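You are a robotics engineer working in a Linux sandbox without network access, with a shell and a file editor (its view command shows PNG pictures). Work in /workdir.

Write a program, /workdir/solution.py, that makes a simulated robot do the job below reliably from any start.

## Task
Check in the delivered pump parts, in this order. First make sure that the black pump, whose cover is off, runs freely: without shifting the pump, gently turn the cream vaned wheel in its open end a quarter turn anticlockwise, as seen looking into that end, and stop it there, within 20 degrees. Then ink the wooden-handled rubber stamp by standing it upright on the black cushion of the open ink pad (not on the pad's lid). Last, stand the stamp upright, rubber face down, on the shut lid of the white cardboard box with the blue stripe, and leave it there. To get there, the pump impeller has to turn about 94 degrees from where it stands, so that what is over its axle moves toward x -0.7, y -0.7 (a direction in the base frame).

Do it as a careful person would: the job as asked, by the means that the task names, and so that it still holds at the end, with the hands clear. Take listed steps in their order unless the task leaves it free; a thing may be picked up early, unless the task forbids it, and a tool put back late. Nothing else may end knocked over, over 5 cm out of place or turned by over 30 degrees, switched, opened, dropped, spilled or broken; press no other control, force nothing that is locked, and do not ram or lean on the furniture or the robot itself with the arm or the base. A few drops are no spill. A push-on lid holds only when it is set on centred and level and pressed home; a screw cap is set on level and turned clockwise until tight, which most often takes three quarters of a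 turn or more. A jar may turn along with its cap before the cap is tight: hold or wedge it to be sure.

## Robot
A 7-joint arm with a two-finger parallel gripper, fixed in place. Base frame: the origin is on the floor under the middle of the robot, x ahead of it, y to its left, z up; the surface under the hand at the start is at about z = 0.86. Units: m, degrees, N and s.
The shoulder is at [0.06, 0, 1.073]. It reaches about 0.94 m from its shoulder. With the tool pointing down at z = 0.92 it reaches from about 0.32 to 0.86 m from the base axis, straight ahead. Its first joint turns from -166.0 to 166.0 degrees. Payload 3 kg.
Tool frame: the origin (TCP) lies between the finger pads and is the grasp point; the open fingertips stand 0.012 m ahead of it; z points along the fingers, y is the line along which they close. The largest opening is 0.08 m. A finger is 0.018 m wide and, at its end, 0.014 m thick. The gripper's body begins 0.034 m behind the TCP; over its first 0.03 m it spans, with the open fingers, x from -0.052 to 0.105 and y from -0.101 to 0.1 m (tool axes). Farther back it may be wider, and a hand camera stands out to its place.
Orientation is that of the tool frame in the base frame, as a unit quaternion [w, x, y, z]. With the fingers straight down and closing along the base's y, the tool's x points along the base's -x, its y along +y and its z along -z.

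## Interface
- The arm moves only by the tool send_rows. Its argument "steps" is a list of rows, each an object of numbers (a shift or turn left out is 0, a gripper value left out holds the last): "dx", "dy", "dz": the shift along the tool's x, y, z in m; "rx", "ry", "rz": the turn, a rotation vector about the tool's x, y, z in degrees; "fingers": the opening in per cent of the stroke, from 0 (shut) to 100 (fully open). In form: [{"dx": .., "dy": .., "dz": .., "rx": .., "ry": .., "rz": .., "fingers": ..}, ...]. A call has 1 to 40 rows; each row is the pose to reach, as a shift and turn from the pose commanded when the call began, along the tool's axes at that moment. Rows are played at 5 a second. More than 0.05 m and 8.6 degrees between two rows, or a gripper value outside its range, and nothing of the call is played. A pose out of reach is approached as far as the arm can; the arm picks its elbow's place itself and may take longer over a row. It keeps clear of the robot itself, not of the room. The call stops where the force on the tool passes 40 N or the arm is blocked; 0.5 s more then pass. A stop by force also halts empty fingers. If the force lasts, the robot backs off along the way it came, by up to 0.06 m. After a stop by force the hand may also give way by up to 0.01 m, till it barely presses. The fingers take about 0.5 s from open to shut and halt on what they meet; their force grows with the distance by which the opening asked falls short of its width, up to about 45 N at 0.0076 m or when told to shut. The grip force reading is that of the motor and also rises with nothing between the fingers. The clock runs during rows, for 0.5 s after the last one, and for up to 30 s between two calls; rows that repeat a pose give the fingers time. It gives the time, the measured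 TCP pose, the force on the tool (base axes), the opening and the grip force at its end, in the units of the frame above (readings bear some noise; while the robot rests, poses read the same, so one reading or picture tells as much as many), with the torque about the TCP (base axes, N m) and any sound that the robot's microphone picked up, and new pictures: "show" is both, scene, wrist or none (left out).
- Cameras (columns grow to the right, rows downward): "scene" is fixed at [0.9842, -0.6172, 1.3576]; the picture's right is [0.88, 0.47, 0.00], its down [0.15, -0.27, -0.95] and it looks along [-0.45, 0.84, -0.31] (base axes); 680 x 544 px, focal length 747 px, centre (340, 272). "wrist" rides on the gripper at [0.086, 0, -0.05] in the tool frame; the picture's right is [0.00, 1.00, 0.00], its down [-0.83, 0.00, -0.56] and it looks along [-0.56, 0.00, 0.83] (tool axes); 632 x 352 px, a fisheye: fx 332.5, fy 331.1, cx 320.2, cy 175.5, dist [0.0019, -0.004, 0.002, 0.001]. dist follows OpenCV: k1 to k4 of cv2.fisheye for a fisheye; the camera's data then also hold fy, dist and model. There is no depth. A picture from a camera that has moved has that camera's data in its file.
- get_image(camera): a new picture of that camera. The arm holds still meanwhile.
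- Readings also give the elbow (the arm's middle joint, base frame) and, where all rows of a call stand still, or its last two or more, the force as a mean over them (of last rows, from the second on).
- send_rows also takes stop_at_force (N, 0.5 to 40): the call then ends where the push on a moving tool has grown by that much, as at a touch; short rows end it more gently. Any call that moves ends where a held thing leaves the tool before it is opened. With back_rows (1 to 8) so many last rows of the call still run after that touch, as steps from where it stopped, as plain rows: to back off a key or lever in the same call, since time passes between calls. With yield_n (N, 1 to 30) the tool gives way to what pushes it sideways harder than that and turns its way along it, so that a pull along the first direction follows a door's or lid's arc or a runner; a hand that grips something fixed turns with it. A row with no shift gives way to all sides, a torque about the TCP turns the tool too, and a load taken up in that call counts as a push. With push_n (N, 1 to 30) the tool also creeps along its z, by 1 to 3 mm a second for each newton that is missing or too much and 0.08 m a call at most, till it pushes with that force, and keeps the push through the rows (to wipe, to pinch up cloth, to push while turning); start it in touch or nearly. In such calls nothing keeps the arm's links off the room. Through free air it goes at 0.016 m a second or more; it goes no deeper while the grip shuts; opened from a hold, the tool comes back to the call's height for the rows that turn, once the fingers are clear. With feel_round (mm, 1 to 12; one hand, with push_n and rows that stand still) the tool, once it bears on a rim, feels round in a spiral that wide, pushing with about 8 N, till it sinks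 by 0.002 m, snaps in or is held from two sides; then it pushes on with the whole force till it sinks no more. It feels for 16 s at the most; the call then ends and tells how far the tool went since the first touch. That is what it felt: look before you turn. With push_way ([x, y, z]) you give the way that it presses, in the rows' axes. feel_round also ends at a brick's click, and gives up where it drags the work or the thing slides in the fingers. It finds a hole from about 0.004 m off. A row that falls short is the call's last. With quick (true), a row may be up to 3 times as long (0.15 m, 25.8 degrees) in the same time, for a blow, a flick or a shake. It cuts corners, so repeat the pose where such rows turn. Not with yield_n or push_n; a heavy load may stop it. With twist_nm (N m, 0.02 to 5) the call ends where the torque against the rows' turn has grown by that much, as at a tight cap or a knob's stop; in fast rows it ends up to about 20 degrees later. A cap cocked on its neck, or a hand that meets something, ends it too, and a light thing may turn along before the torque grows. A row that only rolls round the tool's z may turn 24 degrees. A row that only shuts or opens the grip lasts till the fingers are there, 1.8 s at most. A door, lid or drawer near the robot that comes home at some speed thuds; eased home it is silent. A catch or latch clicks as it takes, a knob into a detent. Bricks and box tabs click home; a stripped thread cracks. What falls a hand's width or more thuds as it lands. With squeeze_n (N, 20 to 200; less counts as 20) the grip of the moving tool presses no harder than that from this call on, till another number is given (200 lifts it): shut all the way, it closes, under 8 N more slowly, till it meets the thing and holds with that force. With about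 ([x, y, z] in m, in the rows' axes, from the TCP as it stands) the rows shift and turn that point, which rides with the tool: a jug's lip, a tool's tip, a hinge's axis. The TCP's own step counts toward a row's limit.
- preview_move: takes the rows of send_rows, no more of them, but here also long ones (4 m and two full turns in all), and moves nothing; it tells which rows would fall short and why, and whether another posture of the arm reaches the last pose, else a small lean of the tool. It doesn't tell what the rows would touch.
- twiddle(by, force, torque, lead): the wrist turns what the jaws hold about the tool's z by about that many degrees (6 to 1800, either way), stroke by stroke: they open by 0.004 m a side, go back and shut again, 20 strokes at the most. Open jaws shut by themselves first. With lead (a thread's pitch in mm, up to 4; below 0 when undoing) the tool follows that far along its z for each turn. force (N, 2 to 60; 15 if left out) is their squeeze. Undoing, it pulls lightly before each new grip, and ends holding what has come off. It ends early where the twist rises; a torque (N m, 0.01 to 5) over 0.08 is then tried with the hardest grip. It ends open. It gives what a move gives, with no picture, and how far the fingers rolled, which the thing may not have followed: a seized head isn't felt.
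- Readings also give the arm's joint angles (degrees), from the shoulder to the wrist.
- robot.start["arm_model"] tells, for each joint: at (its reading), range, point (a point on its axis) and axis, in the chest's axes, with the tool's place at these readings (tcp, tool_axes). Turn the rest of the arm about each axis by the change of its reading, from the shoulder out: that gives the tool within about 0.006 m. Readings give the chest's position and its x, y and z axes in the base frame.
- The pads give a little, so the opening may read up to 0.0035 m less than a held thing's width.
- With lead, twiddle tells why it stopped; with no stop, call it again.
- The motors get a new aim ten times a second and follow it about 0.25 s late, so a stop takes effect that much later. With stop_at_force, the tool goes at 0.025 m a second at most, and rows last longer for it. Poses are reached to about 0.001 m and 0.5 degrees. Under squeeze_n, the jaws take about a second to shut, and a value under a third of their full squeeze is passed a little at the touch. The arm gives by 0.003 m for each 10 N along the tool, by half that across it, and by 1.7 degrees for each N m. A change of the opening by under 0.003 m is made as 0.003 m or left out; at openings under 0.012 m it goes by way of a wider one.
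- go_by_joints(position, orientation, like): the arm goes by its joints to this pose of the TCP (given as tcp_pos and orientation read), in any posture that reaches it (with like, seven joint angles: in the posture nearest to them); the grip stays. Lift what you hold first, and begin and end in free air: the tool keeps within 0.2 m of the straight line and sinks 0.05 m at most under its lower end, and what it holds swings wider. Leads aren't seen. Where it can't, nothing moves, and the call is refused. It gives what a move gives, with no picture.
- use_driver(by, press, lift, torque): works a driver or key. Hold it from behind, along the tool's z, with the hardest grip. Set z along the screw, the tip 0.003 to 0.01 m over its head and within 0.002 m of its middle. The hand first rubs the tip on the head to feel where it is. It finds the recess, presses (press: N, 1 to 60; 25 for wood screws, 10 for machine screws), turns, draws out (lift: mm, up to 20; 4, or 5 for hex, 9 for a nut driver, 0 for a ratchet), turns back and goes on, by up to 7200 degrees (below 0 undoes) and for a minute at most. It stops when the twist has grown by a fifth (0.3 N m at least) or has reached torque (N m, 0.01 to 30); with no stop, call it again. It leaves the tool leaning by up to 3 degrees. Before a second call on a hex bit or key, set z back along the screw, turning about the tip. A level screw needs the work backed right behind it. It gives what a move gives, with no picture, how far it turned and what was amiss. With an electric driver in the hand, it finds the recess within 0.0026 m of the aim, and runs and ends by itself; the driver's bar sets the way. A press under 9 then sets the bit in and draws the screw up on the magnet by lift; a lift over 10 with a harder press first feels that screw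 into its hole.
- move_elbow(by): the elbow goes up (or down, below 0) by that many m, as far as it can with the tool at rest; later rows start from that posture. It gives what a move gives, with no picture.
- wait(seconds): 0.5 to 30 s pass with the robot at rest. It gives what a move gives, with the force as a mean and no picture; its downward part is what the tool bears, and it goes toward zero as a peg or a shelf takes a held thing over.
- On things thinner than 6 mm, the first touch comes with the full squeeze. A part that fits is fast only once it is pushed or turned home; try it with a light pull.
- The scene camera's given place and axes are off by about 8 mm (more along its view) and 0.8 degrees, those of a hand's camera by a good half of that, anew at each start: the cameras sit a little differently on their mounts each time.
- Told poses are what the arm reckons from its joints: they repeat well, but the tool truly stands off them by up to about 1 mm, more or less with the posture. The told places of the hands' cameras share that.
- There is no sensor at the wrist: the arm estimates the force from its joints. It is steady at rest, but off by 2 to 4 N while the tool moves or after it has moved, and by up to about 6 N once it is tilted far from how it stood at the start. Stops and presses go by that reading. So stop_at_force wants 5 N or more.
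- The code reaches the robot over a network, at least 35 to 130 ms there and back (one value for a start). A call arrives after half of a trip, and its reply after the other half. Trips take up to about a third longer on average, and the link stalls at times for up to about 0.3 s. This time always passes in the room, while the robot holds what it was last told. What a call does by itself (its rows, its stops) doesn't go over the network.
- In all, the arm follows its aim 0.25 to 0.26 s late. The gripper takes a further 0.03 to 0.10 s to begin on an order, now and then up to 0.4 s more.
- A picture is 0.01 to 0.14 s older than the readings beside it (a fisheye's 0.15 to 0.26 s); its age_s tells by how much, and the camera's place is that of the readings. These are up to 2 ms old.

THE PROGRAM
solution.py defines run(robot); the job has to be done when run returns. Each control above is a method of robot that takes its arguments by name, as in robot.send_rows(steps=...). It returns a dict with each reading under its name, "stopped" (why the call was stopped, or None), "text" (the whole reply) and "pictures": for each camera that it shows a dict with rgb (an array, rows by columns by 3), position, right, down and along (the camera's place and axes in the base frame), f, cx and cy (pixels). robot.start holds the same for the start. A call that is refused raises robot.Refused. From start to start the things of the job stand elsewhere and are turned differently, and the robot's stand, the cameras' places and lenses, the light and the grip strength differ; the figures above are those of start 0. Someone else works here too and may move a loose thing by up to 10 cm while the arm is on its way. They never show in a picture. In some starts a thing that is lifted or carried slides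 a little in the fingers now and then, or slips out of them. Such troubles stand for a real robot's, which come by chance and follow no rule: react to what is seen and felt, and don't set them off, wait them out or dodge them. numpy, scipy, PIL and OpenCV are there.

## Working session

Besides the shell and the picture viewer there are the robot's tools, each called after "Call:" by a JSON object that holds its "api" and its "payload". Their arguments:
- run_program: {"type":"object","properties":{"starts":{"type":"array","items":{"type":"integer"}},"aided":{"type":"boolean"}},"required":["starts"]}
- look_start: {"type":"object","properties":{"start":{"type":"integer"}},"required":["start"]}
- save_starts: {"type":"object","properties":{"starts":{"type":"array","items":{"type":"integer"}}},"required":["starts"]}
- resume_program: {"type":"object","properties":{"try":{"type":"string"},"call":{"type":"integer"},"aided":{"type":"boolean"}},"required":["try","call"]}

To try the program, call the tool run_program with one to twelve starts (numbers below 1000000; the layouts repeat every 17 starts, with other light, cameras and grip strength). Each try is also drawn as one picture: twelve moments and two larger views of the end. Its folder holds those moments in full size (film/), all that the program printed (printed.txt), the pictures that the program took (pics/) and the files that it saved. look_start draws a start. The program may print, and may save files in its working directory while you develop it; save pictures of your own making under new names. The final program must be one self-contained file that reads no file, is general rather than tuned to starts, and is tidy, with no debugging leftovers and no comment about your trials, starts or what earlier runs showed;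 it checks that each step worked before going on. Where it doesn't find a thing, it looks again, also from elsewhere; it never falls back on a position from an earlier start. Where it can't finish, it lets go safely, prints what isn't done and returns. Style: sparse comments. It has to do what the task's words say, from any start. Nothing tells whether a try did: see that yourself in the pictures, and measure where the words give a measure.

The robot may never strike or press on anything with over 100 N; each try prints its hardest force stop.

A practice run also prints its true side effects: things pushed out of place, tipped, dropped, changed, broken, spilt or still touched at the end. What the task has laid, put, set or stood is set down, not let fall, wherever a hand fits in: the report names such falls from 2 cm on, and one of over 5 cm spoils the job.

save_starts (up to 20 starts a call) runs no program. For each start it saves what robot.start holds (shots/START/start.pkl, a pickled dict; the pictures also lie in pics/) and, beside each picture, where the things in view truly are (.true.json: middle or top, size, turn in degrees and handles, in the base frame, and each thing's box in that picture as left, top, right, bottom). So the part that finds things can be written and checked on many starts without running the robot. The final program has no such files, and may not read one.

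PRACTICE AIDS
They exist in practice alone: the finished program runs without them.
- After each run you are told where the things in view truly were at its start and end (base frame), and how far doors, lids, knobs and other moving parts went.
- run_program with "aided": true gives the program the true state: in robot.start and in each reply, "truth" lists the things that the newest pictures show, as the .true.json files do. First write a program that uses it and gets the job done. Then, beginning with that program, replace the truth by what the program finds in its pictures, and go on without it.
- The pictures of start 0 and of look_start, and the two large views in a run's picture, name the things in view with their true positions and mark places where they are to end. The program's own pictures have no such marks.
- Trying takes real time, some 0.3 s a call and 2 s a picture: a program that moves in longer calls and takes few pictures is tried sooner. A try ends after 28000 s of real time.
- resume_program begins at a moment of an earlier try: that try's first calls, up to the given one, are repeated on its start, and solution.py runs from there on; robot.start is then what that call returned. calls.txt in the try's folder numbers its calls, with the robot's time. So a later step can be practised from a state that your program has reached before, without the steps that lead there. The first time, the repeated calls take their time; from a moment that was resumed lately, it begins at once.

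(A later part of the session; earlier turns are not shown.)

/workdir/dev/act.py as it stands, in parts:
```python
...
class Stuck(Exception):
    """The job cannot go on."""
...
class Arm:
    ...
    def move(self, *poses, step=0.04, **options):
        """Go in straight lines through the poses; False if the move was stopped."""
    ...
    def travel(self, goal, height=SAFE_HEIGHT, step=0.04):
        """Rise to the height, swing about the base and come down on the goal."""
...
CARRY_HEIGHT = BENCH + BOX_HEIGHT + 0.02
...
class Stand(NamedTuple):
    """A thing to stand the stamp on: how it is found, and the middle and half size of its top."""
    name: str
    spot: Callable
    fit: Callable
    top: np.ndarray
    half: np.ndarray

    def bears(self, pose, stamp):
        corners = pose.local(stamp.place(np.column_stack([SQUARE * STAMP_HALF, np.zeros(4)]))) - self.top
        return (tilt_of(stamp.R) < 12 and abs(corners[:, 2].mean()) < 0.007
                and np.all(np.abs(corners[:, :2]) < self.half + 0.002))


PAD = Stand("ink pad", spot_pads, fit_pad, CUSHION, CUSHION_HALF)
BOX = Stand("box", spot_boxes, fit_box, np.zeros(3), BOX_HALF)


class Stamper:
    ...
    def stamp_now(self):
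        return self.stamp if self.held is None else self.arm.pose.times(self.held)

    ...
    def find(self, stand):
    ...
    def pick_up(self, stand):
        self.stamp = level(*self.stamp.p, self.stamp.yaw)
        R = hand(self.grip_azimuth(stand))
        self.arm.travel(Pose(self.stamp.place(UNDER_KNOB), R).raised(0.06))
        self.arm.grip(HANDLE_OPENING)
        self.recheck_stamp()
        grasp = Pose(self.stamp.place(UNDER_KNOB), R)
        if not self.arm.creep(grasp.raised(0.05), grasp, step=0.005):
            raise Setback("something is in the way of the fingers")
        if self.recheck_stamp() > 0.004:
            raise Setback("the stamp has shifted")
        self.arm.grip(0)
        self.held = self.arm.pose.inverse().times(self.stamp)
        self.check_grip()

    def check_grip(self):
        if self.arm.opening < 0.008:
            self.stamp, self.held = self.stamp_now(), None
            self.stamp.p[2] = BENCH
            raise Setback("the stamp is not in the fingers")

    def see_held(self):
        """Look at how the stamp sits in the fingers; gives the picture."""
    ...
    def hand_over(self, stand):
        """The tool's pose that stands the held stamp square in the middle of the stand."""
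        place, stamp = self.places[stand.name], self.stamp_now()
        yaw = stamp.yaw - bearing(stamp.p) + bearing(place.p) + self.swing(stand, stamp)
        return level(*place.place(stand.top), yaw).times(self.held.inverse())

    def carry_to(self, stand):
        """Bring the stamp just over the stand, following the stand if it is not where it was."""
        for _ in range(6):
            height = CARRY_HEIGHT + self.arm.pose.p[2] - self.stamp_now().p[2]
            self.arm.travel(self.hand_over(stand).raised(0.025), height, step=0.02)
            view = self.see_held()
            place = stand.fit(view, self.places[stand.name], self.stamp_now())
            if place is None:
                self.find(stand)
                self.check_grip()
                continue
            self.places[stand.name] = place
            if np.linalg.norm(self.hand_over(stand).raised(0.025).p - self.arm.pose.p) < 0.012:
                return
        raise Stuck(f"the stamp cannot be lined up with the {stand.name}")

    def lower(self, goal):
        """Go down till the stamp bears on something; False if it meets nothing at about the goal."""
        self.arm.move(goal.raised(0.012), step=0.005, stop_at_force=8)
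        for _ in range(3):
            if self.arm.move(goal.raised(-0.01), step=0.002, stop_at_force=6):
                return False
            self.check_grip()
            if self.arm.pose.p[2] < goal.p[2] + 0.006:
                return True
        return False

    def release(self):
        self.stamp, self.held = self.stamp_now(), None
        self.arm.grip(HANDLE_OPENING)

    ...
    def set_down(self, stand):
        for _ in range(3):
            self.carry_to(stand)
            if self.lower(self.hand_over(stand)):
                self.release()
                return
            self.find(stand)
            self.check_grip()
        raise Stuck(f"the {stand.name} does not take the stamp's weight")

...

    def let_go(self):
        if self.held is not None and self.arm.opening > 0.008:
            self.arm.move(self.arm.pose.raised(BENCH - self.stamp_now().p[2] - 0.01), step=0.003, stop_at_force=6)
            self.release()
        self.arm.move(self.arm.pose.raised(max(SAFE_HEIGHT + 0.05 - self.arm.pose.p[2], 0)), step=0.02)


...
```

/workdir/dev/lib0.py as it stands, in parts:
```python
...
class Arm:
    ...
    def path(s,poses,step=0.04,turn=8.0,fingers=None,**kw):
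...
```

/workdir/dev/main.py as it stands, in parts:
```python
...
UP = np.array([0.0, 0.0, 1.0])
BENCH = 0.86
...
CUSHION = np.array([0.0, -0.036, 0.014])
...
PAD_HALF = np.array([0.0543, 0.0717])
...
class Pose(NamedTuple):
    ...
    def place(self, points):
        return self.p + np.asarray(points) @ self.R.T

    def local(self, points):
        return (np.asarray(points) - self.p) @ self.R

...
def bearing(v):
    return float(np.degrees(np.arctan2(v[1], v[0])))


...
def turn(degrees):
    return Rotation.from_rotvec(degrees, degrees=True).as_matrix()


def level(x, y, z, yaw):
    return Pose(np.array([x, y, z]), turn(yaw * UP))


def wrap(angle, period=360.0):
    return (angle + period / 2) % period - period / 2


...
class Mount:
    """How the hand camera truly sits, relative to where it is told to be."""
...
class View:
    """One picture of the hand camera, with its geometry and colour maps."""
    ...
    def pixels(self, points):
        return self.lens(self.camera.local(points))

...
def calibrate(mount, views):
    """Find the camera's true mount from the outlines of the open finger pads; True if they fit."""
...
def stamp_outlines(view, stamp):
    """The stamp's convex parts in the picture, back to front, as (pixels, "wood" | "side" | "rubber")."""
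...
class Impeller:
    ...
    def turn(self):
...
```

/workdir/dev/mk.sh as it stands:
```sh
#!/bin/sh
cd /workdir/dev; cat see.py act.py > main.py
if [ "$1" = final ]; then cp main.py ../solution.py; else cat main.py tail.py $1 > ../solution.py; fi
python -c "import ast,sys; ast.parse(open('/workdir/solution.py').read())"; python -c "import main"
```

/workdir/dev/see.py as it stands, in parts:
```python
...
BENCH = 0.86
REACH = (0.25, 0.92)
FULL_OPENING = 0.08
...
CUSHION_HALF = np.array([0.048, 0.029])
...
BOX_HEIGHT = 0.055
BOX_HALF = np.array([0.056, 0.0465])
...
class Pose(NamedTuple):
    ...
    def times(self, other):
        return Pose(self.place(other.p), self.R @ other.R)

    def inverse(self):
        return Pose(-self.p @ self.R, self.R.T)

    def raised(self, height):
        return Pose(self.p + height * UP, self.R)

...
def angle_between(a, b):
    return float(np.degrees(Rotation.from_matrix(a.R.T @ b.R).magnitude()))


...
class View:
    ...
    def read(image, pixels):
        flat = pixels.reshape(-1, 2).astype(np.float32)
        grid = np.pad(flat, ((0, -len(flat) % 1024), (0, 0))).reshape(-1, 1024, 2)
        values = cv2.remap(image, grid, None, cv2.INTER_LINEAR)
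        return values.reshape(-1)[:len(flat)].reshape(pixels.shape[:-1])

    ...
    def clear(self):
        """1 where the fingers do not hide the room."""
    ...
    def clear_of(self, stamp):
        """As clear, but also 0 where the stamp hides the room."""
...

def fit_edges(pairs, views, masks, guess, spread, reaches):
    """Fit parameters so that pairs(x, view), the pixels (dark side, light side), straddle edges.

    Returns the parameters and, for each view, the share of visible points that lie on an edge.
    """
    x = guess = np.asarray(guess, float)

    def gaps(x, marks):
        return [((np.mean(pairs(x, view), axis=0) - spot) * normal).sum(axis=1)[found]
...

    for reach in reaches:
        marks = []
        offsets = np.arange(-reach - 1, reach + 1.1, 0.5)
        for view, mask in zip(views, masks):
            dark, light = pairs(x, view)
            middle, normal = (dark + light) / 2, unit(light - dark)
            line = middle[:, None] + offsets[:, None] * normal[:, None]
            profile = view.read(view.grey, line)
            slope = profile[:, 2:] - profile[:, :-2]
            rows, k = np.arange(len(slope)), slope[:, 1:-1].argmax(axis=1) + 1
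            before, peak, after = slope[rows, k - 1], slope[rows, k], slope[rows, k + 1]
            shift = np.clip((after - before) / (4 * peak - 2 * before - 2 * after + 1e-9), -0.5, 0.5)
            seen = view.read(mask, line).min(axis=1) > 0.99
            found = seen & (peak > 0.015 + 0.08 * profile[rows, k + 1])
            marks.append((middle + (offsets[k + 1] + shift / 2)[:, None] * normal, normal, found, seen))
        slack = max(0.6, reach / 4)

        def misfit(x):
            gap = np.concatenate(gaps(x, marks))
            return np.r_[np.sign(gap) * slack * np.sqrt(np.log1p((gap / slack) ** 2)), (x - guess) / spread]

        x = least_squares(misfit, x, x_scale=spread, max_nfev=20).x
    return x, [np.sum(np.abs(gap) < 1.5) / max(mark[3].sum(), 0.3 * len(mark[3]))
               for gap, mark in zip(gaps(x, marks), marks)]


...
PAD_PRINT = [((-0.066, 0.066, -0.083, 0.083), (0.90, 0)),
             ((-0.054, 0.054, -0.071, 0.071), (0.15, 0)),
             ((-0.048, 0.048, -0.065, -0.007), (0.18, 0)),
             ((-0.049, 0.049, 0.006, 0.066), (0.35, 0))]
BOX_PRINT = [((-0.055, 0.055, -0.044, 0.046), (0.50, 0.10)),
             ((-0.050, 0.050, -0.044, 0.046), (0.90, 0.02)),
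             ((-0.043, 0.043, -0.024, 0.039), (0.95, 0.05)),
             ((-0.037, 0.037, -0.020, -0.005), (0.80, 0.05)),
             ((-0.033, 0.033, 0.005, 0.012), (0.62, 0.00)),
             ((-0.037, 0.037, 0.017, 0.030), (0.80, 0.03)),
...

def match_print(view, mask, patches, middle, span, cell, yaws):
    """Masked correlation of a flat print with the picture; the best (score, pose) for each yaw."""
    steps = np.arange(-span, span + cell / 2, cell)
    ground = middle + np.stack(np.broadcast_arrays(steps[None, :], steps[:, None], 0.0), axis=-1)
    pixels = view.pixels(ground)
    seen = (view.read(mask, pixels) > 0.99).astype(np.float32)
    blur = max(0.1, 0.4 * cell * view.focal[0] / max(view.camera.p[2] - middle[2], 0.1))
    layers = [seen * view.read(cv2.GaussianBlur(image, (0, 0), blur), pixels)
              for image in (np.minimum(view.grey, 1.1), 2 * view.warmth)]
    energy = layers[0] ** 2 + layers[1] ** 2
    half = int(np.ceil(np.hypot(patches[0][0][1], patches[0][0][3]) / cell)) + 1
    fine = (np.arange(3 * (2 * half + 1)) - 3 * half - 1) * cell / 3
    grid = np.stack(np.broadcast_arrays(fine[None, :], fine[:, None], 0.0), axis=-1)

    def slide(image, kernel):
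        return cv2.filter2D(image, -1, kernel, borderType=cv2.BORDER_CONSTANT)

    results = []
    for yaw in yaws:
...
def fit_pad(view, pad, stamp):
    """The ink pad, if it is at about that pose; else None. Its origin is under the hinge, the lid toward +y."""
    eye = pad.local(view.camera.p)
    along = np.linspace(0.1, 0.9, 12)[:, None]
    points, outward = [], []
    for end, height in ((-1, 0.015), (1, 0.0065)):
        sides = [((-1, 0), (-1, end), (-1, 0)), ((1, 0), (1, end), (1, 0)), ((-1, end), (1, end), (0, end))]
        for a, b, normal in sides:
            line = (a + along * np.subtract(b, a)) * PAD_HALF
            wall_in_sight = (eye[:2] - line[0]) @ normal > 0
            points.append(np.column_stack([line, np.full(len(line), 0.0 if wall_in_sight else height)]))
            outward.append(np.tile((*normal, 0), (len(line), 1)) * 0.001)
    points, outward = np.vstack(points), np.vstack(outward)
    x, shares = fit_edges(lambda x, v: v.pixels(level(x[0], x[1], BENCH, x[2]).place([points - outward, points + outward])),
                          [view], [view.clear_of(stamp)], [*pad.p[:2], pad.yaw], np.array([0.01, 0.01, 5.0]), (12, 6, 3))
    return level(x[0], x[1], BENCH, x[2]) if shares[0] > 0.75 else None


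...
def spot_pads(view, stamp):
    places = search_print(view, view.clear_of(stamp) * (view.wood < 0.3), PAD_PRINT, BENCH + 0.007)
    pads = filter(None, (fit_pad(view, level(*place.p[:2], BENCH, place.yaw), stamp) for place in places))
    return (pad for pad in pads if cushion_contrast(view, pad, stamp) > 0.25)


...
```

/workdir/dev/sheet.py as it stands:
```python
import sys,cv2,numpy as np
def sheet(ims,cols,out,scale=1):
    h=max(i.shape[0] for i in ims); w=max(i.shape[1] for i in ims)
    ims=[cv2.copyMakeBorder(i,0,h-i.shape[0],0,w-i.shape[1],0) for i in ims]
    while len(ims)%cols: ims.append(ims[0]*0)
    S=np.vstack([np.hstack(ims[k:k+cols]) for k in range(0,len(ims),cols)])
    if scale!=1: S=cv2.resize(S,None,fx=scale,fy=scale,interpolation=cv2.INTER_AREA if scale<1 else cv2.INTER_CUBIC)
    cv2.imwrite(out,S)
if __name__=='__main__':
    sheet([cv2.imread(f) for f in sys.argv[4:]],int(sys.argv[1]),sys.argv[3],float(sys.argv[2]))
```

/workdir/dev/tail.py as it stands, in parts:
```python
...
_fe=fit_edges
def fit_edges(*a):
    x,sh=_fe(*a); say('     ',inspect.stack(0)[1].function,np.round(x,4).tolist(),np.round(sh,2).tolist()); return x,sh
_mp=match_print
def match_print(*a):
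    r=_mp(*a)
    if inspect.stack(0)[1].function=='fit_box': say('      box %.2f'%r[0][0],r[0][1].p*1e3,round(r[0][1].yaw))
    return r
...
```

```bash
cd /workdir/runs/007_start6; cut -c1-170 notes.txt | sed -n 1,130p
```

```text
look 0 <genexpr> t 5.1 [ 393.1  275.6 1180.2] w 0.0801 q [ 74 -33 -32 132  -8  69 -47] miss 0.4
look 1 look t 9.9 [ 305.8  494.2 1075.3] w 0.0801 q [ 94  -2 -35 122  19  57 -86] miss 1.2
      calibrate [0.0064, -0.0012, 0.0012, -0.267] [0.82]
      fit_wheel [0.2101, 0.5848, 0.9191, -45.467] [0.93]
look 2 look t 14.2 [ 259.7  564.5 1004.6] w 0.0801 q [  96   16  -33  111   35   62 -113] miss 0.5
look 3 look t 18.1 [ 229.1  534.8 1004.6] w 0.0801 q [101   1 -31 133  28  33 -63] miss 0.4
look 4 look t 21.4 [239.  555.9 999.1] w 0.0801 q [102   9 -35 123  40  46 -95] miss 0.6
      calibrate [0.0064, -0.0013, 0.0012, -0.2594] [0.86, 0.86, 0.77, 0.84]
      fit_wheel [0.2078, 0.5856, 0.9183, -45.6606] [0.9, 0.88, 0.94]
look 5 follow t 25.3 [254.9 614.4 969.8] w 0.0801 q [104  26 -37 105  26  54 -79] 
      fit_wheel [0.2072, 0.5858, 0.9179, -45.8425] [0.82]
   turned 0.0 56.0 [-3.9]
look 6 follow t 31.6 [241.6 601.1 940.1] w 0.0801 q [105  25 -36 110  26  48 -79] 
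      fit_wheel [0.207, 0.5857, 0.9182, -46.0161] [0.86]
   turned 39.5 35.5 [35.3]
look 7 follow t 35.2 [241.4 600.8 965.8] w 0.0801 q [105  23 -36 109  24  52 -78] 
      fit_wheel [0.2071, 0.586, 0.9179, -45.7335] [0.83]
   turned 40.0 36.0 [35.3]
look 8 follow t 42.0 [247.4 607.3 948.1] w 0.0801 q [105  26 -36 108  26  51 -79] 
      fit_wheel [0.2069, 0.5858, 0.918, -46.068] [0.85]
   turned 65.0 1.0 [61.7]
look 9 follow t 45.9 [242.  600.2 941.1] w 0.0801 q [105  25 -36 110  27  49 -80] 
      fit_wheel [0.207, 0.5856, 0.9181, -46.1986] [0.87]
   turned 97.0 33.0 [92.1]
look 10 follow t 49.4 [241.9 600.6 965. ] w 0.0801 q [106  23 -36 109  24  52 -78] 
      fit_wheel [0.207, 0.5858, 0.9179, -45.6261] [0.86]
   turned 96.0 32.0 [92.1]
look 11 <genexpr> t 56.4 [ 368.4  258.1 1270.4] w 0.0801 q [ 84 -36 -30 118 -18  91  23] miss 0.5
      box 0.83 [528.3 513.9 915. ] -46
look 12 confirm t 63.2 [ 510.9  478.9 1113.9] w 0.0801 q [ 83  24 -45  87  18  76 -28] miss 0.6
      box 0.87 [530.1 518.  915. ] -46
look 13 <genexpr> t 68.5 [ 370.2  257.6 1270.2] w 0.0801 q [ 86 -36 -32 118 -19  91  23] miss 1.7
look 14 measure_stamp t 74.3 [ 539.7  332.9 1068.8] w 0.0801 q [ 90  12 -58 111  11  64   1] miss 0.5
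     true [0.566, 0.349, 0.899] 0 71.0 [0.86, 0.938]
look 15 measure_stamp t 79.3 [ 561.1  322.8 1069.8] w 0.0801 q [ 78  12 -48 108  10  64 -60] miss 0.7
     true [0.566, 0.349, 0.899] 0 71.0 [0.86, 0.938]
     fit 0.92 [567.4 348.7 896.4] tilt 0.6 yaw 70 foot 857.4
     fit 0.92 [567.4 348.9 896.5] tilt 0.3 yaw -109 foot 857.5
look 16 <genexpr> t 85.0 [ 369.7  257.8 1270.8] w 0.0801 q [ 77 -33 -26 118 -14  90  19] miss 1.4
      fit_pad [0.4835, 0.2376, -164.0925] [1.0]
look 17 confirm t 91.8 [ 456.6  209.2 1059.2] w 0.0801 q [ 78 -24 -47 138 -20  61  -3] miss 0.4
      fit_pad [0.4849, 0.2399, -164.242] [1.0]
look 18 recheck_stamp t 97.9 [567.7 348.1 964.6] w 0.056 q [ 78  26 -48 110  23  54 -52] 
     true [0.566, 0.349, 0.899] 0 71.0 [0.86, 0.938]
     fit 0.91 [567.2 350.9 896.4] tilt 0.0 yaw 70 foot 857.4
look 19 recheck_stamp t 102.8 [567.8 350.8 906. ] w 0.056 q [ 75  32 -44 111  29  49 -56] 
     true [0.566, 0.349, 0.899] 0 71.0 [0.86, 0.938]
     fit 0.91 [567.2 350.9 896.4] tilt 0.0 yaw 70 foot 857.4
look 20 see_held t 109.2 [475.3 273.9 947.8] w 0.0248 q [106   6 -72 136   9  43  10] 
     true [0.473, 0.273, 0.941] 1 16.0 [0.902, 0.98]
     fit 0.96 [470.9 273.6 943.8] tilt 2.5 yaw 16 foot 904.9
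      fit_pad [0.4872, 0.2414, -166.4989] [0.52]
look 21 confirm t 113.3 [ 457.   212.1 1059.2] w 0.0248 q [ 94 -33 -60 136 -32  65   7] miss 1.1
      fit_pad [0.487, 0.2405, -166.5567] [0.67]
      fit_pad [0.4969, 0.2614, -74.4427] [0.48]
      fit_pad [0.4983, 0.2634, 101.7516] [0.37]
      fit_pad [0.4856, 0.2429, 12.7721] [0.45]
look 22 <genexpr> t 117.9 [ 368.8  258.3 1269.7] w 0.0248 q [ 91 -38 -34 118 -22  92  26] miss 0.4
      fit_pad [0.4835, 0.2376, -164.1523] [0.99]
look 23 confirm t 124.8 [ 456.8  209.9 1059.6] w 0.0245 q [ 94 -34 -60 136 -32  66   7] miss 0.5
      fit_pad [0.4849, 0.2398, -164.7148] [0.91]
look 24 see_held t 129.8 [479.  275.  941.8] w 0.0245 q [109   9 -75 137  13  39   7] 
     true [0.477, 0.274, 0.936] 2 16.0 [0.895, 0.976]
     fit 0.96 [474.2 274.6 938. ] tilt 0.5 yaw 16 foot 899.0
      fit_pad [0.4869, 0.2414, -166.4884] [0.48]
look 25 confirm t 133.8 [ 458.6  211.8 1059.2] w 0.0245 q [ 95 -34 -61 136 -32  66   7] miss 0.5
      fit_pad [0.4873, 0.2405, -166.448] [0.65]
      fit_pad [0.5014, 0.2663, -70.7253] [0.41]
      fit_pad [0.4987, 0.2634, 101.829] [0.38]
      fit_pad [0.4859, 0.2429, 12.6211] [0.44]
look 26 <genexpr> t 138.5 [ 370.   258.2 1270.4] w 0.0241 q [ 92 -38 -35 117 -22  92  26] miss 1.4
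      fit_pad [0.4835, 0.2376, -164.0841] [0.99]
look 27 confirm t 145.4 [ 456.8  209.6 1059.4] w 0.0241 q [ 95 -35 -60 136 -33  67   8] miss 0.3
      fit_pad [0.487, 0.2406, -166.5878] [0.64]
      fit_pad [0.5014, 0.2659, -70.9245] [0.42]
      fit_pad [0.4984, 0.2637, 101.746] [0.43]
      fit_pad [0.4858, 0.243, 12.847] [0.49]
      fit_pad [0.4933, -0.0526, -135.2192] [0.69]
      fit_pad [0.4608, 0.2495, 105.063] [0.38]
      fit_pad [0.4832, 0.2388, 14.9695] [0.67]
look 28 <genexpr> t 150.4 [ 393.   274.5 1180.5] w 0.0241 q [104 -51 -50 130 -32  77 -27] miss 1.0
      fit_pad [0.462, 0.2528, 103.539] [0.77]
      fit_pad [0.7089, 0.4785, -4.6137] [0.32]
      fit_pad [0.7252, 0.4612, -97.6027] [0.43]
      fit_pad [0.2005, 0.2476, 44.7273] [0.46]
look 29 <genexpr> t 155.8 [ 224.3  388.7 1270.3] w 0.0241 q [107 -30 -29 116 -15  89  21] miss 1.3
      fit_pad [0.4852, 0.2369, -163.7682] [1.0]
look 30 confirm t 163.6 [ 458.6  208.6 1059. ] w 0.0238 q [ 93 -33 -59 136 -31  65   6] miss 0.6
      fit_pad [0.4871, 0.2403, -166.5445] [0.66]
      fit_pad [0.5015, 0.263, -73.7291] [0.42]
      fit_pad [0.4985, 0.2632, 101.7866] [0.45]
      fit_pad [0.4859, 0.2428, 12.8501] [0.45]
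      fit_pad [0.7211, 0.4685, -85.9589] [0.46]
      fit_pad [0.4625, 0.2486, 105.403] [0.45]
      fit_pad [0.4689, 0.2502, -74.2815] [0.45]
look 31 <genexpr> t 168.7 [ 442.8   78.1 1270.6] w 0.0238 q [ 71 -44 -38 119 -27  96  28] miss 0.7
      fit_pad [0.4832, 0.2384, -163.9711] [0.96]
look 32 confirm t 175.6 [ 456.6  211.  1059.5] w 0.0234 q [ 93 -33 -59 137 -31  65   6] miss 0.7
      fit_pad [0.4872, 0.2407, -166.6829] [0.69]
      fit_pad [0.4971, 0.2614, -74.395] [0.51]
      fit_pad [0.4986, 0.2636, 101.8976] [0.41]
      fit_pad [0.4859, 0.2431, 12.7097] [0.45]
      fit_pad [0.4832, 0.2397, 14.73] [0.68]
      fit_pad [0.4595, 0.2515, 102.8638] [0.42]
      fit_pad [0.411, 0.03, 43.7399] [0.67]
look 33 <genexpr> t 180.3 [ 450.9  315.7 1199.1] w 0.0234 q [ 93 -17 -48 111 -12  80  44] miss 1.0
      fit_pad [0.4823, 0.2382, -164.095] [0.86]
look 34 confirm t 187.1 [ 456.3  210.5 1060. ] w 0.0234 q [ 93 -33 -59 136 -31  66   6] miss 1.2
      fit_pad [0.4847, 0.2399, -164.5324] [1.0]
look 35 see_held t 191.9 [480.1 274.7 941.4] w 0.0234 q [108   9 -74 137  13  39   8] 
     true [0.478, 0.274, 0.937] 2 15.0 [0.897, 0.977]
     fit 0.96 [475.7 274.5 939. ] tilt 0.3 yaw 15 foot 900.0
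      fit_pad [0.487, 0.2419, -166.4261] [0.49]
look 36 confirm t 196.0 [ 457.6  211.6 1059.6] w 0.0234 q [ 95 -34 -60 136 -32  66   7] miss 0.6
      fit_pad [0.4868, 0.24, -166.464] [0.72]
      fit_pad [0.5014, 0.2627, -73.9301] [0.41]
      fit_pad [0.4984, 0.2633, 101.9401] [0.35]
      fit_pad [0.4856, 0.2427, 12.8119] [0.47]
look 37 <genexpr> t 200.7 [ 369.3  257.1 1270. ] w 0.0234 q [ 92 -38 -35 118 -22  92  26] miss 1.2
      fit_pad [0.4834, 0.2376, -164.1435] [1.0]
look 38 confirm t 207.4 [ 456.6  209.7 1059.1] w 0.0234 q [ 94 -35 -60 136 -33  66   8] miss 0.1
      fit_pad [0.4847, 0.24, -164.5601] [1.0]
look 39 see_held t 212.2 [479.3 275.2 940.2] w 0.0234 q [ 137  -11 -104  137  -18   40   29] 
     true [0.477, 0.274, 0.935] 2 16.0 [0.895, 0.976]
     fit 0.95 [473.9 274.6 938.6] tilt 0.8 yaw 16 foot 899.6
      fit_pad [0.487, 0.2413, -166.3762] [0.45]
look 40 confirm t 216.3 [ 457.7  212.5 1059.5] w 0.0234 q [ 95 -34 -61 136 -33  66   8] miss 0.7
      fit_pad [0.4868, 0.2402, -166.5053] [0.67]
      fit_pad [0.4967, 0.261, -74.405] [0.48]
      fit_pad [0.4985, 0.2634, 102.0259] [0.4]
```

```bash
cd /workdir/runs/007_start6; grep -v fit_pad notes.txt | cut -c1-150 | sed -n '76,200p'; cd ../../dev; cat > h.py <<'E'
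import pickle,glob,json,time,sys
from main import *
import main
from sheet import sheet
np.set_printoptions(precision=2,suppress=True,linewidth=200)
def T(l,n,k=None):
    r=[t for t in l['truth'] if t['name']==n and (k is None or k in t)]
    return r[0] if r else None
def load(d):
    d=glob.glob('/workdir/runs/'+d)[0]
    L=[l for l in pickle.load(open(d+'/log.pkl','rb')) if l['cam']=='wrist']
    m=Mount(); V=[View(l['pic'],l['width'],m) for l in L]
    if 'err' in L[-1]: m.error=Pose(*L[-1]['err'])
    else: calibrate(m,[v for l,v in zip(L,V) if l['tag']=='wheel'])
    return L,V,m
def crop(l,px,size=380,k=0.7,col=(0,0,255),c=None,r=None):
    px=np.asarray(px).reshape(-1,2)
    if c is None: c=(px.min(0)+px.max(0))/2
    if r is None: r=max(np.ptp(px,axis=0).max()*k,20)
    s=size/(2*r); M=np.array([[s,0,size/2-c[0]*s],[0,s,size/2-c[1]*s]])
    im=cv2.warpAffine(np.ascontiguousarray(l['pic']['rgb'][:,:,::-1]),M,(size,size),flags=cv2.INTER_CUBIC)
    for p in px: cv2.circle(im,tuple(np.round(M@[*p,1]).astype(int).tolist()),1,col,-1)
    return im
def full(l,px=()):
    im=np.ascontiguousarray(l['pic']['rgb'][:,:,::-1]).copy()
    for p in px: cv2.circle(im,tuple(np.round(p).astype(int).tolist()),1,(0,0,255),-1)
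    return im
def tpad(l):
    t=T(l,'ink pad','top')
    if t is None: return None
    R=turn(t['yaw']*UP); c=np.array(t['top'])
    return Pose(np.r_[(c-R@CUSHION)[:2],BENCH],R)
def tbox(l):
    t=T(l,'taper plug box lid')
    return t and level(*t['centre'][:2],0.915,bearing(t['axis']))
def tstamp(l):
    t=T(l,'rubber stamp')
    return t and level(*t['centre'][:2],t['centre'][2]-0.039,t['yaw'])
def err(a,b):
    if a is None: return 'None'
    if b is None: return 'found(no truth)'
    return '%s %.1f'%(np.round(b.local(a.p)*1e3,1),wrap(a.yaw-b.yaw))
def padpts(p,z=0.0):
    a=np.linspace(-1,1,20)
    P=np.vstack([np.c_[a,a*0+1],np.c_[a,a*0-1],np.c_[a*0+1,a],np.c_[a*0-1,a]])*PAD_HALF
    return p.place(np.c_[P,np.full(len(P),z)])
def stamp_pts(v,s):
    out=[]
    for o,_ in stamp_outlines(v,s):
        h=cv2.convexHull(o.astype(np.float32))[:,0]
        for a,b in zip(h,np.roll(h,1,0)): out+=list(np.linspace(a,b,max(2,int(np.linalg.norm(a-b)/3))))
    return np.array(out)
OLD=['003_start14']+['004_start%d'%k for k in (0,2,3,4,5,6)]
E
python - <<'E'
import sys; sys.path.insert(0,'/workdir/dev')
from h import *
L,V,m=load('007_start6')
sheet([full(L[k],V[k].pixels(padpts(tpad(L[17])))) for k in (17,19,20,21)],2,'/workdir/v/a.png',1.2)
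E
```

```text
look 41 <genexpr> t 221.0 [ 368.7  257.7 1269.7] w 0.0234 q [ 92 -39 -35 118 -22  92  27] miss 0.5
look 42 confirm t 227.8 [ 456.8  208.9 1059.7] w 0.0234 q [ 95 -35 -61 136 -34  67   8] miss 0.8
look 43 <genexpr> t 232.9 [ 393.8  275.2 1180.3] w 0.0234 q [106 -51 -51 130 -32  78 -27] miss 0.7
look 44 <genexpr> t 238.1 [ 224.5  390.2 1269.3] w 0.0234 q [108 -30 -30 116 -16  89  21] miss 1.0
look 45 confirm t 245.9 [ 457.5  207.7 1059.9] w 0.0234 q [ 93 -34 -60 136 -32  66   6] miss 1.1
look 46 see_held t 250.6 [481.1 275.7 939.4] w 0.0234 q [106  11 -73 136  16  41   6] 
     true [0.478, 0.275, 0.935] 1 14.0 [0.895, 0.974]
     fit 0.96 [476.1 275.4 937.6] tilt 1.0 yaw 15 foot 898.6
look 47 confirm t 254.9 [ 457.1  212.2 1059. ] w 0.0234 q [ 95 -34 -61 136 -33  66   8] miss 1.0
look 48 <genexpr> t 259.6 [ 368.4  257.8 1269.7] w 0.0234 q [ 92 -38 -35 118 -22  92  26] miss 0.5
look 49 confirm t 266.2 [ 457.6  210.6 1059.5] w 0.0234 q [ 95 -35 -61 136 -33  66   7] miss 1.4
look 50 see_held t 271.1 [480.6 275.  940.1] w 0.0234 q [ 138  -11 -105  137  -17   40   29] 
     true [0.478, 0.274, 0.935] 2 15.0 [0.895, 0.975]
     fit 0.96 [475.5 274.6 938. ] tilt 0.4 yaw 15 foot 899.0
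look 51 confirm t 275.3 [ 458.4  212.6 1059.4] w 0.0234 q [ 96 -34 -61 136 -33  67   8] miss 0.7
  t 287.6 STOP stopped in row 9: the force on the tool changed by as much a [458.5 212.8 919.9] [1.0, 2.6, 3.3] 0.0234
```

View /workdir/v/a.png

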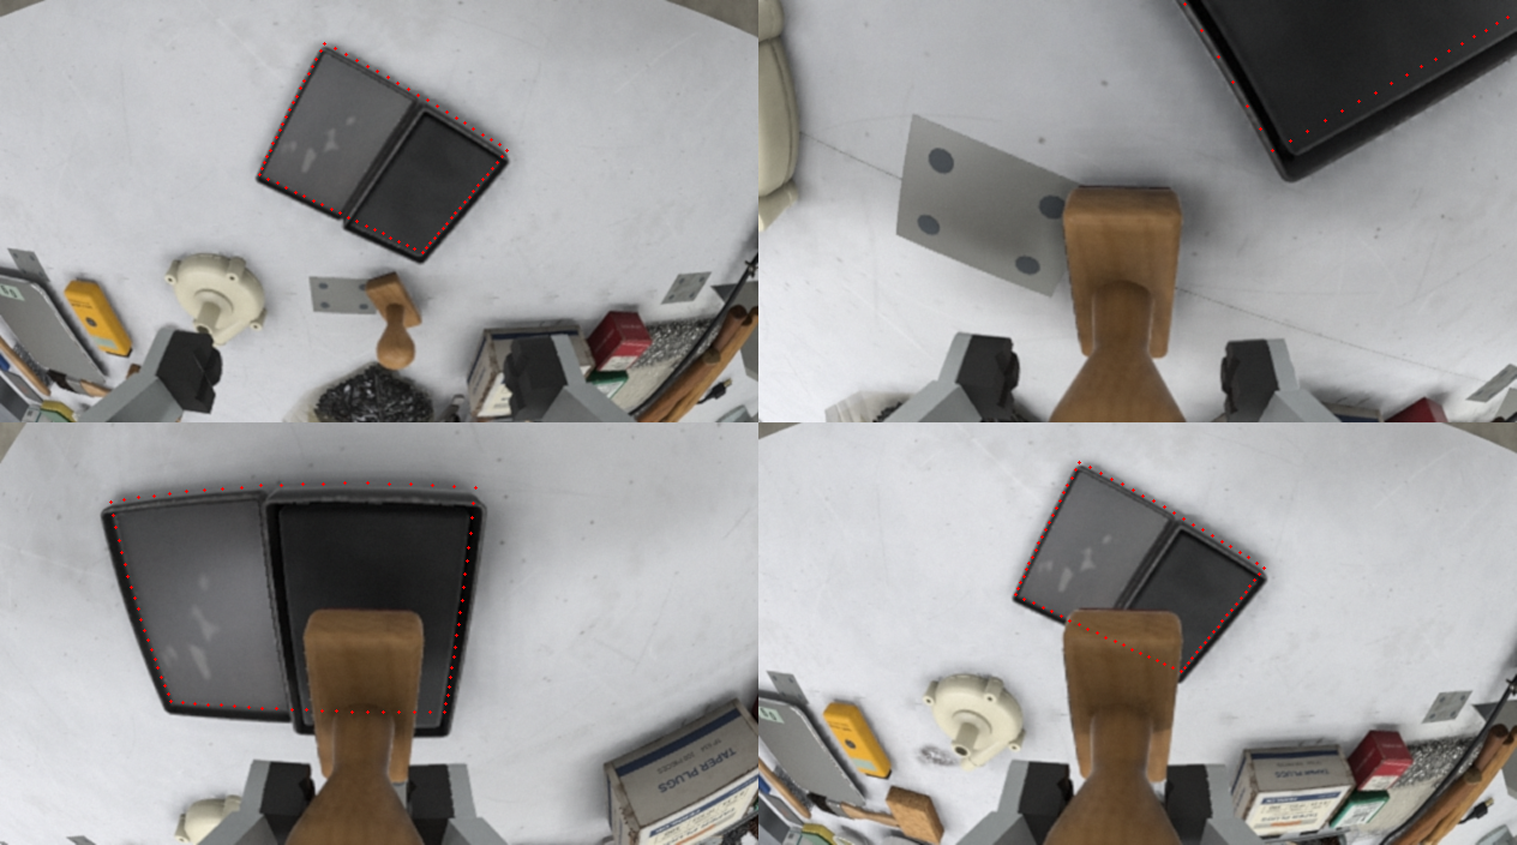

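```bash
cd /workdir/dev; python - <<'E'
s=open('see.py').read()
def rep(a,b):
    global s
    assert a in s,a
    s=s.replace(a,b)
rep("def fit_edges(pairs, views, masks, guess, spread, reaches):","def fit_edges(pairs, views, masks, guess, spread, reaches, tolerance=1.5, black=0.0):")
rep("profile = view.read(view.grey, line)","profile = np.maximum(view.read(view.grey, line), black)")
rep("np.abs(gap) < 1.5","np.abs(gap) < tolerance")
rep("""    x, shares = fit_edges(lambda x, v: v.pixels(level(x[0], x[1], BENCH, x[2]).place([points - outward, points + outward])),
                          [view], [view.clear_of(stamp)], [*pad.p[:2], pad.yaw], np.array([0.01, 0.01, 5.0]), (12, 6, 3))
""","""    sides = np.array([points - outward, points + outward])
    tolerance = max(1.5, 0.002 * view.focal[0] / np.linalg.norm(eye))
    x, shares = fit_edges(lambda x, _: view.pixels(level(x[0], x[1], BENCH, x[2]).place(sides)), [view],
                          [view.clear_of(stamp)], [*pad.p[:2], pad.yaw], np.array([0.01, 0.01, 5.0]),
                          np.round(tolerance * np.array([6, 3, 2])), tolerance, black=BLACK)
""")
s=s.replace("REACH = (","BLACK=0.35\nREACH = (")
open('see.py','w').write(s)
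E
./mk.sh; cat > t17.py <<'E'
from h import *
SH=[]
_f=main.fit_edges
def fe(*a,**k):
    x,s=_f(*a,**k); SH.append((x,s[0])); return x,s
main.fit_edges=fe
D=[(d,)+load(d) for d in OLD+['007_start6']]
for black in (0,0.25,0.35,0.45):
  main.BLACK=black; R={}
  for d,L,V,m in D:
    for l,v in zip(L,V):
        p=tpad(l)
        if p is None or l['tag'] not in('pad','overpad','confirm','see_held','<genexpr>','survey'): continue
        if np.linalg.norm(v.pixels(p.p)-v.centre)>230: continue
        fit_pad(v,level(*(p.p+[0.003,-0.002,0]),p.yaw+2),tstamp(l)); x,s=SH[-1]
        R.setdefault(l['tag'],[]).append((s,np.linalg.norm(x[:2]-p.p[:2])*1e3,abs(wrap(x[2]-p.yaw))))
  print(black,{k:(len(r),np.min(r,0)[0].round(2).item(),np.mean(r,0).round(2).tolist(),np.max(r,0)[1:].round(1).tolist()) for k,r in R.items()})
E
python t17.py
```

```text
0 {'survey': (9, 0.85, [0.98, 1.54, 0.33], [3.1, 0.8]), 'overpad': (7, 0.94, [0.99, 7.29, 0.29], [11.7, 0.6]), 'pad': (6, 0.74, [0.88, 1.42, 0.2], [4.2, 0.8]), '<genexpr>': (10, 0.88, [0.98, 2.71, 0.08], [3.0, 0.2]), 'confirm': (16, 0.85, [0.87, 3.98, 2.42], [4.4, 2.7]), 'see_held': (6, 0.77, [0.82, 4.2, 2.51], [4.4, 2.6])}
0.25 {'survey': (9, 0.97, [0.99, 1.54, 0.32], [3.1, 0.8]), 'overpad': (7, 0.87, [0.97, 7.16, 0.29], [11.7, 0.5]), 'pad': (6, 0.86, [0.97, 0.95, 0.22], [1.6, 0.7]), '<genexpr>': (10, 0.96, [0.99, 2.71, 0.08], [3.0, 0.2]), 'confirm': (16, 0.93, [0.96, 1.93, 0.51], [2.2, 0.6]), 'see_held': (6, 0.87, [0.94, 2.37, 0.62], [4.1, 2.3])}
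0.35 {'survey': (9, 0.96, [0.99, 1.58, 0.3], [3.5, 0.8]), 'overpad': (7, 0.67, [0.93, 6.91, 0.33], [12.1, 0.5]), 'pad': (6, 0.86, [0.97, 0.95, 0.25], [1.8, 0.6]), '<genexpr>': (10, 0.96, [0.99, 2.49, 0.08], [2.8, 0.2]), 'confirm': (16, 0.96, [0.99, 1.8, 0.41], [2.1, 0.5]), 'see_held': (6, 0.95, [0.97, 1.87, 0.33], [2.0, 0.3])}
0.45 {'survey': (9, 0.82, [0.95, 1.59, 0.35], [3.6, 0.7]), 'overpad': (7, 0.66, [0.9, 9.26, 0.52], [15.4, 0.8]), 'pad': (6, 0.69, [0.87, 1.91, 0.29], [7.8, 0.6]), '<genexpr>': (10, 0.94, [0.98, 2.32, 0.1], [2.6, 0.2]), 'confirm': (16, 0.7, [0.77, 1.26, 0.15], [1.6, 0.2]), 'see_held': (6, 0.52, [0.55, 3.05, 0.3], [3.4, 0.5])}
```

```bash
cd /workdir/dev; sed -i 's/black=BLACK)/black=0.3)/; /^BLACK=/d' see.py; ./mk.sh; cat > t18.py <<'E'
from h import *
ims=[]
for d in OLD:
    L,V,m=load(d)
    for l,v in zip(L,V):
        if l['tag']=='overpad':
            p=tpad(l); f=fit_pad(v,level(*(p.p+[0.003,-0.002,0]),p.yaw+2),tstamp(l)); print(d,err(f,p))
            im=full(l,v.pixels(padpts(p,0.015))); im[v.clear_of(tstamp(l))<1]//=2
            if f:
              for q in v.pixels(padpts(f,0.015)): cv2.circle(im,tuple(np.round(q).astype(int).tolist()),1,(0,255,0),-1)
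            ims.append(im)
sheet(ims[:6],2,'../v/a.png')
E
python t18.py
```

```text
003_start14 [0.1 7.2 0. ] 0.6
004_start0 [-0.  8.  0.] -0.1
004_start2 [0.4 6.5 0. ] -0.2
004_start3 [-0.4  5.4  0. ] 0.3
004_start4 [0.1 6.6 0. ] 0.0
004_start5 None
004_start6 [-1.3 11.5  0. ] 0.1
```

View /workdir/v/a.png

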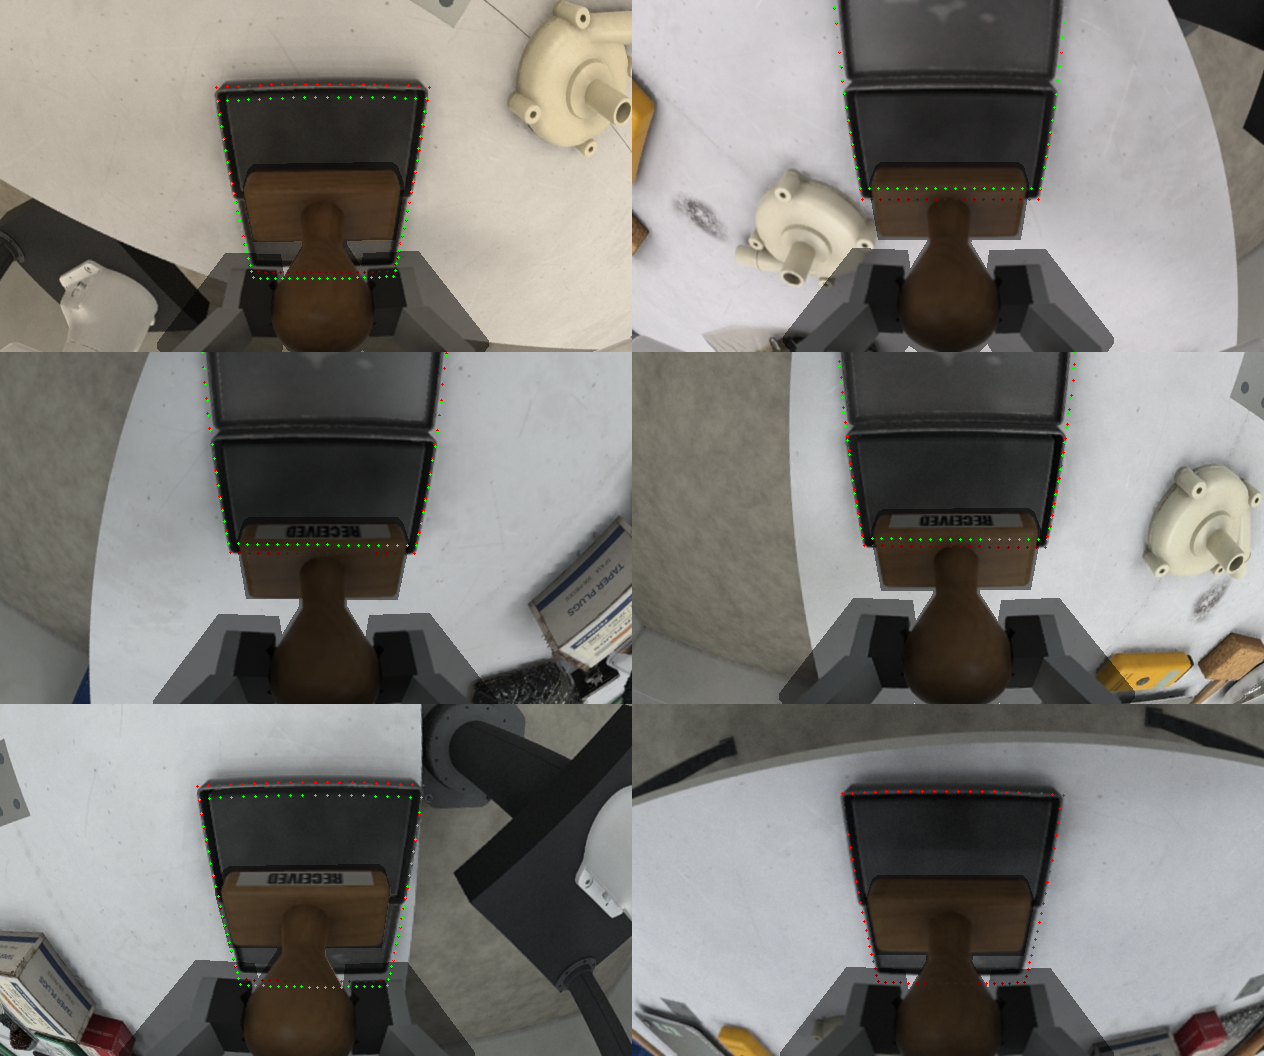

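```bash
cd /workdir/dev; cat > t19.py <<'E'
from h import *
for d in OLD+['007_start6']:
    L,V,m=load(d)
    for l,v in list(zip(L,V))[:26]:
        if l['tag'] in('overpad','see_held','overbox'):
            box=l['tag']=='overbox'
            p=tbox(l) if box else tpad(l); t=time.time(); st=tstamp(l)
            if p is None: print('no truth'); continue
            o=[]
            for z in ((0.915,) if box else (0.867,0.872)):
                r=match_print(v,v.clear_of(st),BOX_PRINT if box else PAD_PRINT,np.r_[p.p[:2],z],0.18,0.004,p.yaw+np.arange(0,360,10))
                far=[x[0] for x in r if np.linalg.norm(x[1].p-r[0][1].p)>0.02 or abs(wrap(x[1].yaw-r[0][1].yaw))>25]
                o.append('%.2f %s next %.2f'%(r[0][0],err(r[0][1],p),far[0]))
            print(d,l['tag'],o,round(time.time()-t,1))
E
python t19.py
```

```text
003_start14 overpad ['0.90 [-0. -0.  7.] 0.0 next 0.85', '0.94 [ 1.2 -3.8 12. ] 0.0 next 0.88'] 1.0
004_start0 overpad ['0.89 [-0.3 -4.   7. ] 0.0 next 0.80', '0.95 [-0. -0. 12.] 0.0 next 0.84'] 1.0
004_start0 overbox ['0.75 [ 0.1 -5.7  0. ] 0.0 next 0.54'] 0.5
004_start2 overpad ['0.89 [-170.6    9.9    7. ] 150.0 next 0.88', '0.95 [ 0. -0. 12.] 0.0 next 0.88'] 1.1
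004_start2 overbox ['0.74 [-2.8 -2.9  0. ] 0.0 next 0.57'] 0.5
004_start3 overpad ['0.90 [-1.1 -5.6  7. ] 0.0 next 0.86', '0.95 [ 0.  0. 12.] 0.0 next 0.91'] 1.1
004_start3 overbox ['0.72 [-2.8 -2.9  0. ] 0.0 next 0.55'] 0.5
004_start4 overpad ['0.82 [0. 0. 7.] 0.0 next 0.79', '0.84 [ 0.  0. 12.] 0.0 next 0.80'] 0.9
004_start4 overbox ['0.77 [ 0.1 -5.7  0. ] 0.0 next 0.55'] 0.4
004_start5 overpad ['0.88 [ 0.4 -5.6  7. ] 0.0 next 0.84', '0.91 [ 0.4 -5.6 12. ] 0.0 next 0.86'] 1.2
004_start5 overbox ['0.71 [ 0.1 -5.7  0. ] 0.0 next 0.53'] 0.5
004_start6 overpad ['0.89 [-1.1 -3.8  7. ] 0.0 next 0.82', '0.95 [-1.1 -3.8 12. ] 0.0 next 0.88'] 1.2
007_start6 see_held ['0.80 [-1.1 -3.8  7. ] 0.0 next 0.68', '0.87 [ 2.7 -4.9 12. ] 0.0 next 0.74'] 1.2
007_start6 see_held ['0.81 [-1.1 -3.8  7. ] 0.0 next 0.65', '0.88 [ 2.7 -4.9 12. ] 0.0 next 0.75'] 1.6
```

```bash
cd /workdir/dev; python - <<'E'
import re
s=open('see.py').read()
def rep(a,b):
    global s
    assert a in s,a
    s=s.replace(a,b)
a=s.index('BOX_PRINT = '); b=s.index('def match_print')
s=s[:a]+'''BOX_PRINT = [((-0.055, 0.055, -0.047, 0.043), (0.50, 0.10)),
             ((-0.050, 0.050, -0.047, 0.043), (0.90, 0.02)),
             ((-0.043, 0.043, -0.027, 0.036), (0.95, 0.05)),
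             ((-0.037, 0.037, -0.023, -0.008), (0.80, 0.05)),
             ((-0.033, 0.033, 0.002, 0.009), (0.62, 0.00)),
             ((-0.037, 0.037, 0.014, 0.027), (0.80, 0.03)),
             ((-0.018, 0.018, 0.016, 0.024), (0.65, 0.28)),
             ((-0.043, 0.043, -0.0385, -0.0265), (0.36, -0.16)),
             ((0.006, 0.039, -0.035, -0.030), (0.60, -0.04))]


'''+s[b:]
rep("half = int(np.ceil(np.hypot(patches[0][0][1], patches[0][0][3]) / cell)) + 1","half = int(np.hypot(*patches[0][0][::2]) / cell) + 2")
rep("PAD_PRINT, BENCH + 0.007)","PAD_PRINT, BENCH + CUSHION[2])")
open('see.py','w').write(s)
s=open('act.py').read()
rep("    fit: Callable\n","    look: list\n")
rep('''

PAD = Stand("ink pad", spot_pads, fit_pad, CUSHION, CUSHION_HALF)
BOX = Stand("box", spot_boxes, fit_box, np.zeros(3), BOX_HALF)''','''
    def is_at(self, pose, view, stamp):
        middle = pose.p + self.top[2] * UP
        _, seen = match_print(view, view.clear_of(stamp), self.look, middle, 0.18, 0.004,
                              pose.yaw + np.arange(0, 360, 10))[0]
        return np.linalg.norm(seen.p - middle) < 0.009 and abs(wrap(seen.yaw - pose.yaw)) < 15


PAD = Stand("ink pad", spot_pads, PAD_PRINT, CUSHION, CUSHION_HALF)
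BOX = Stand("box", spot_boxes, BOX_PRINT, np.zeros(3), BOX_HALF)
LEVELS = BENCH + np.array([0.0, CUSHION[2], BOX_HEIGHT])''')
rep("        self.stamp = level(*self.stamp.p, self.stamp.yaw)\n","        x, y, z = self.stamp.p\n        self.stamp = level(x, y, LEVELS[np.abs(LEVELS - z).argmin()], self.stamp.yaw)\n")
a=s.index('    def carry_to'); b=s.index('    def lower')
s=s[:a]+'''    def carry_over(self, goal):
        self.arm.travel(goal.raised(0.025), CARRY_HEIGHT + self.arm.pose.p[2] - self.stamp_now().p[2], step=0.02)

    def line_up(self, stand):
        """Bring the stamp just over the stand, following the stand if it is not where it was."""
        confirmed = False
        for _ in range(5):
            place = self.places[stand.name]
            self.carry_over(self.hand_over(stand))
            view = self.see_held()
            if confirmed or stand.is_at(place, view, self.stamp_now()):
                return
            found = self.find(stand)
            self.check_grip()
            confirmed = np.linalg.norm(found.p - place.p) < 0.005 and angle_between(found, place) < 5
        raise Stuck(f"the stamp cannot be lined up with the {stand.name}")

'''+s[b:]
rep("self.carry_to(stand)","self.line_up(stand)")
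rep("        self.arm.move(goal.raised(0.012), step=0.005, stop_at_force=8)\n","        self.arm.move(goal.raised(0.025), goal.raised(0.01), step=0.005, stop_at_force=8)\n")
rep('''            self.arm.move(self.arm.pose.raised(BENCH - self.stamp_now().p[2] - 0.01), step=0.003, stop_at_force=6)
            self.release()
''','''            goal = self.stamp.times(self.held.inverse())
            self.carry_over(goal)
            self.arm.move(goal.raised(-0.01), step=0.002, stop_at_force=6)
            self.release()
''')
rep("    def let_go(self):\n",'''    def let_go(self):
        """Put a held stamp back where it was taken from and get the hand clear."""
''')
open('act.py','w').write(s)
s=open('tail.py').read()
rep("def fit_edges(*a):\n    x,sh=_fe(*a);","def fit_edges(*a,**k):\n    x,sh=_fe(*a,**k);")
rep("=='fit_box': say","in('fit_box','is_at'): say")
rep("'      box %.2f'","'      print %.2f'")
open('tail.py','w').write(s)
E
./mk.sh
```

```text
(no output)
```

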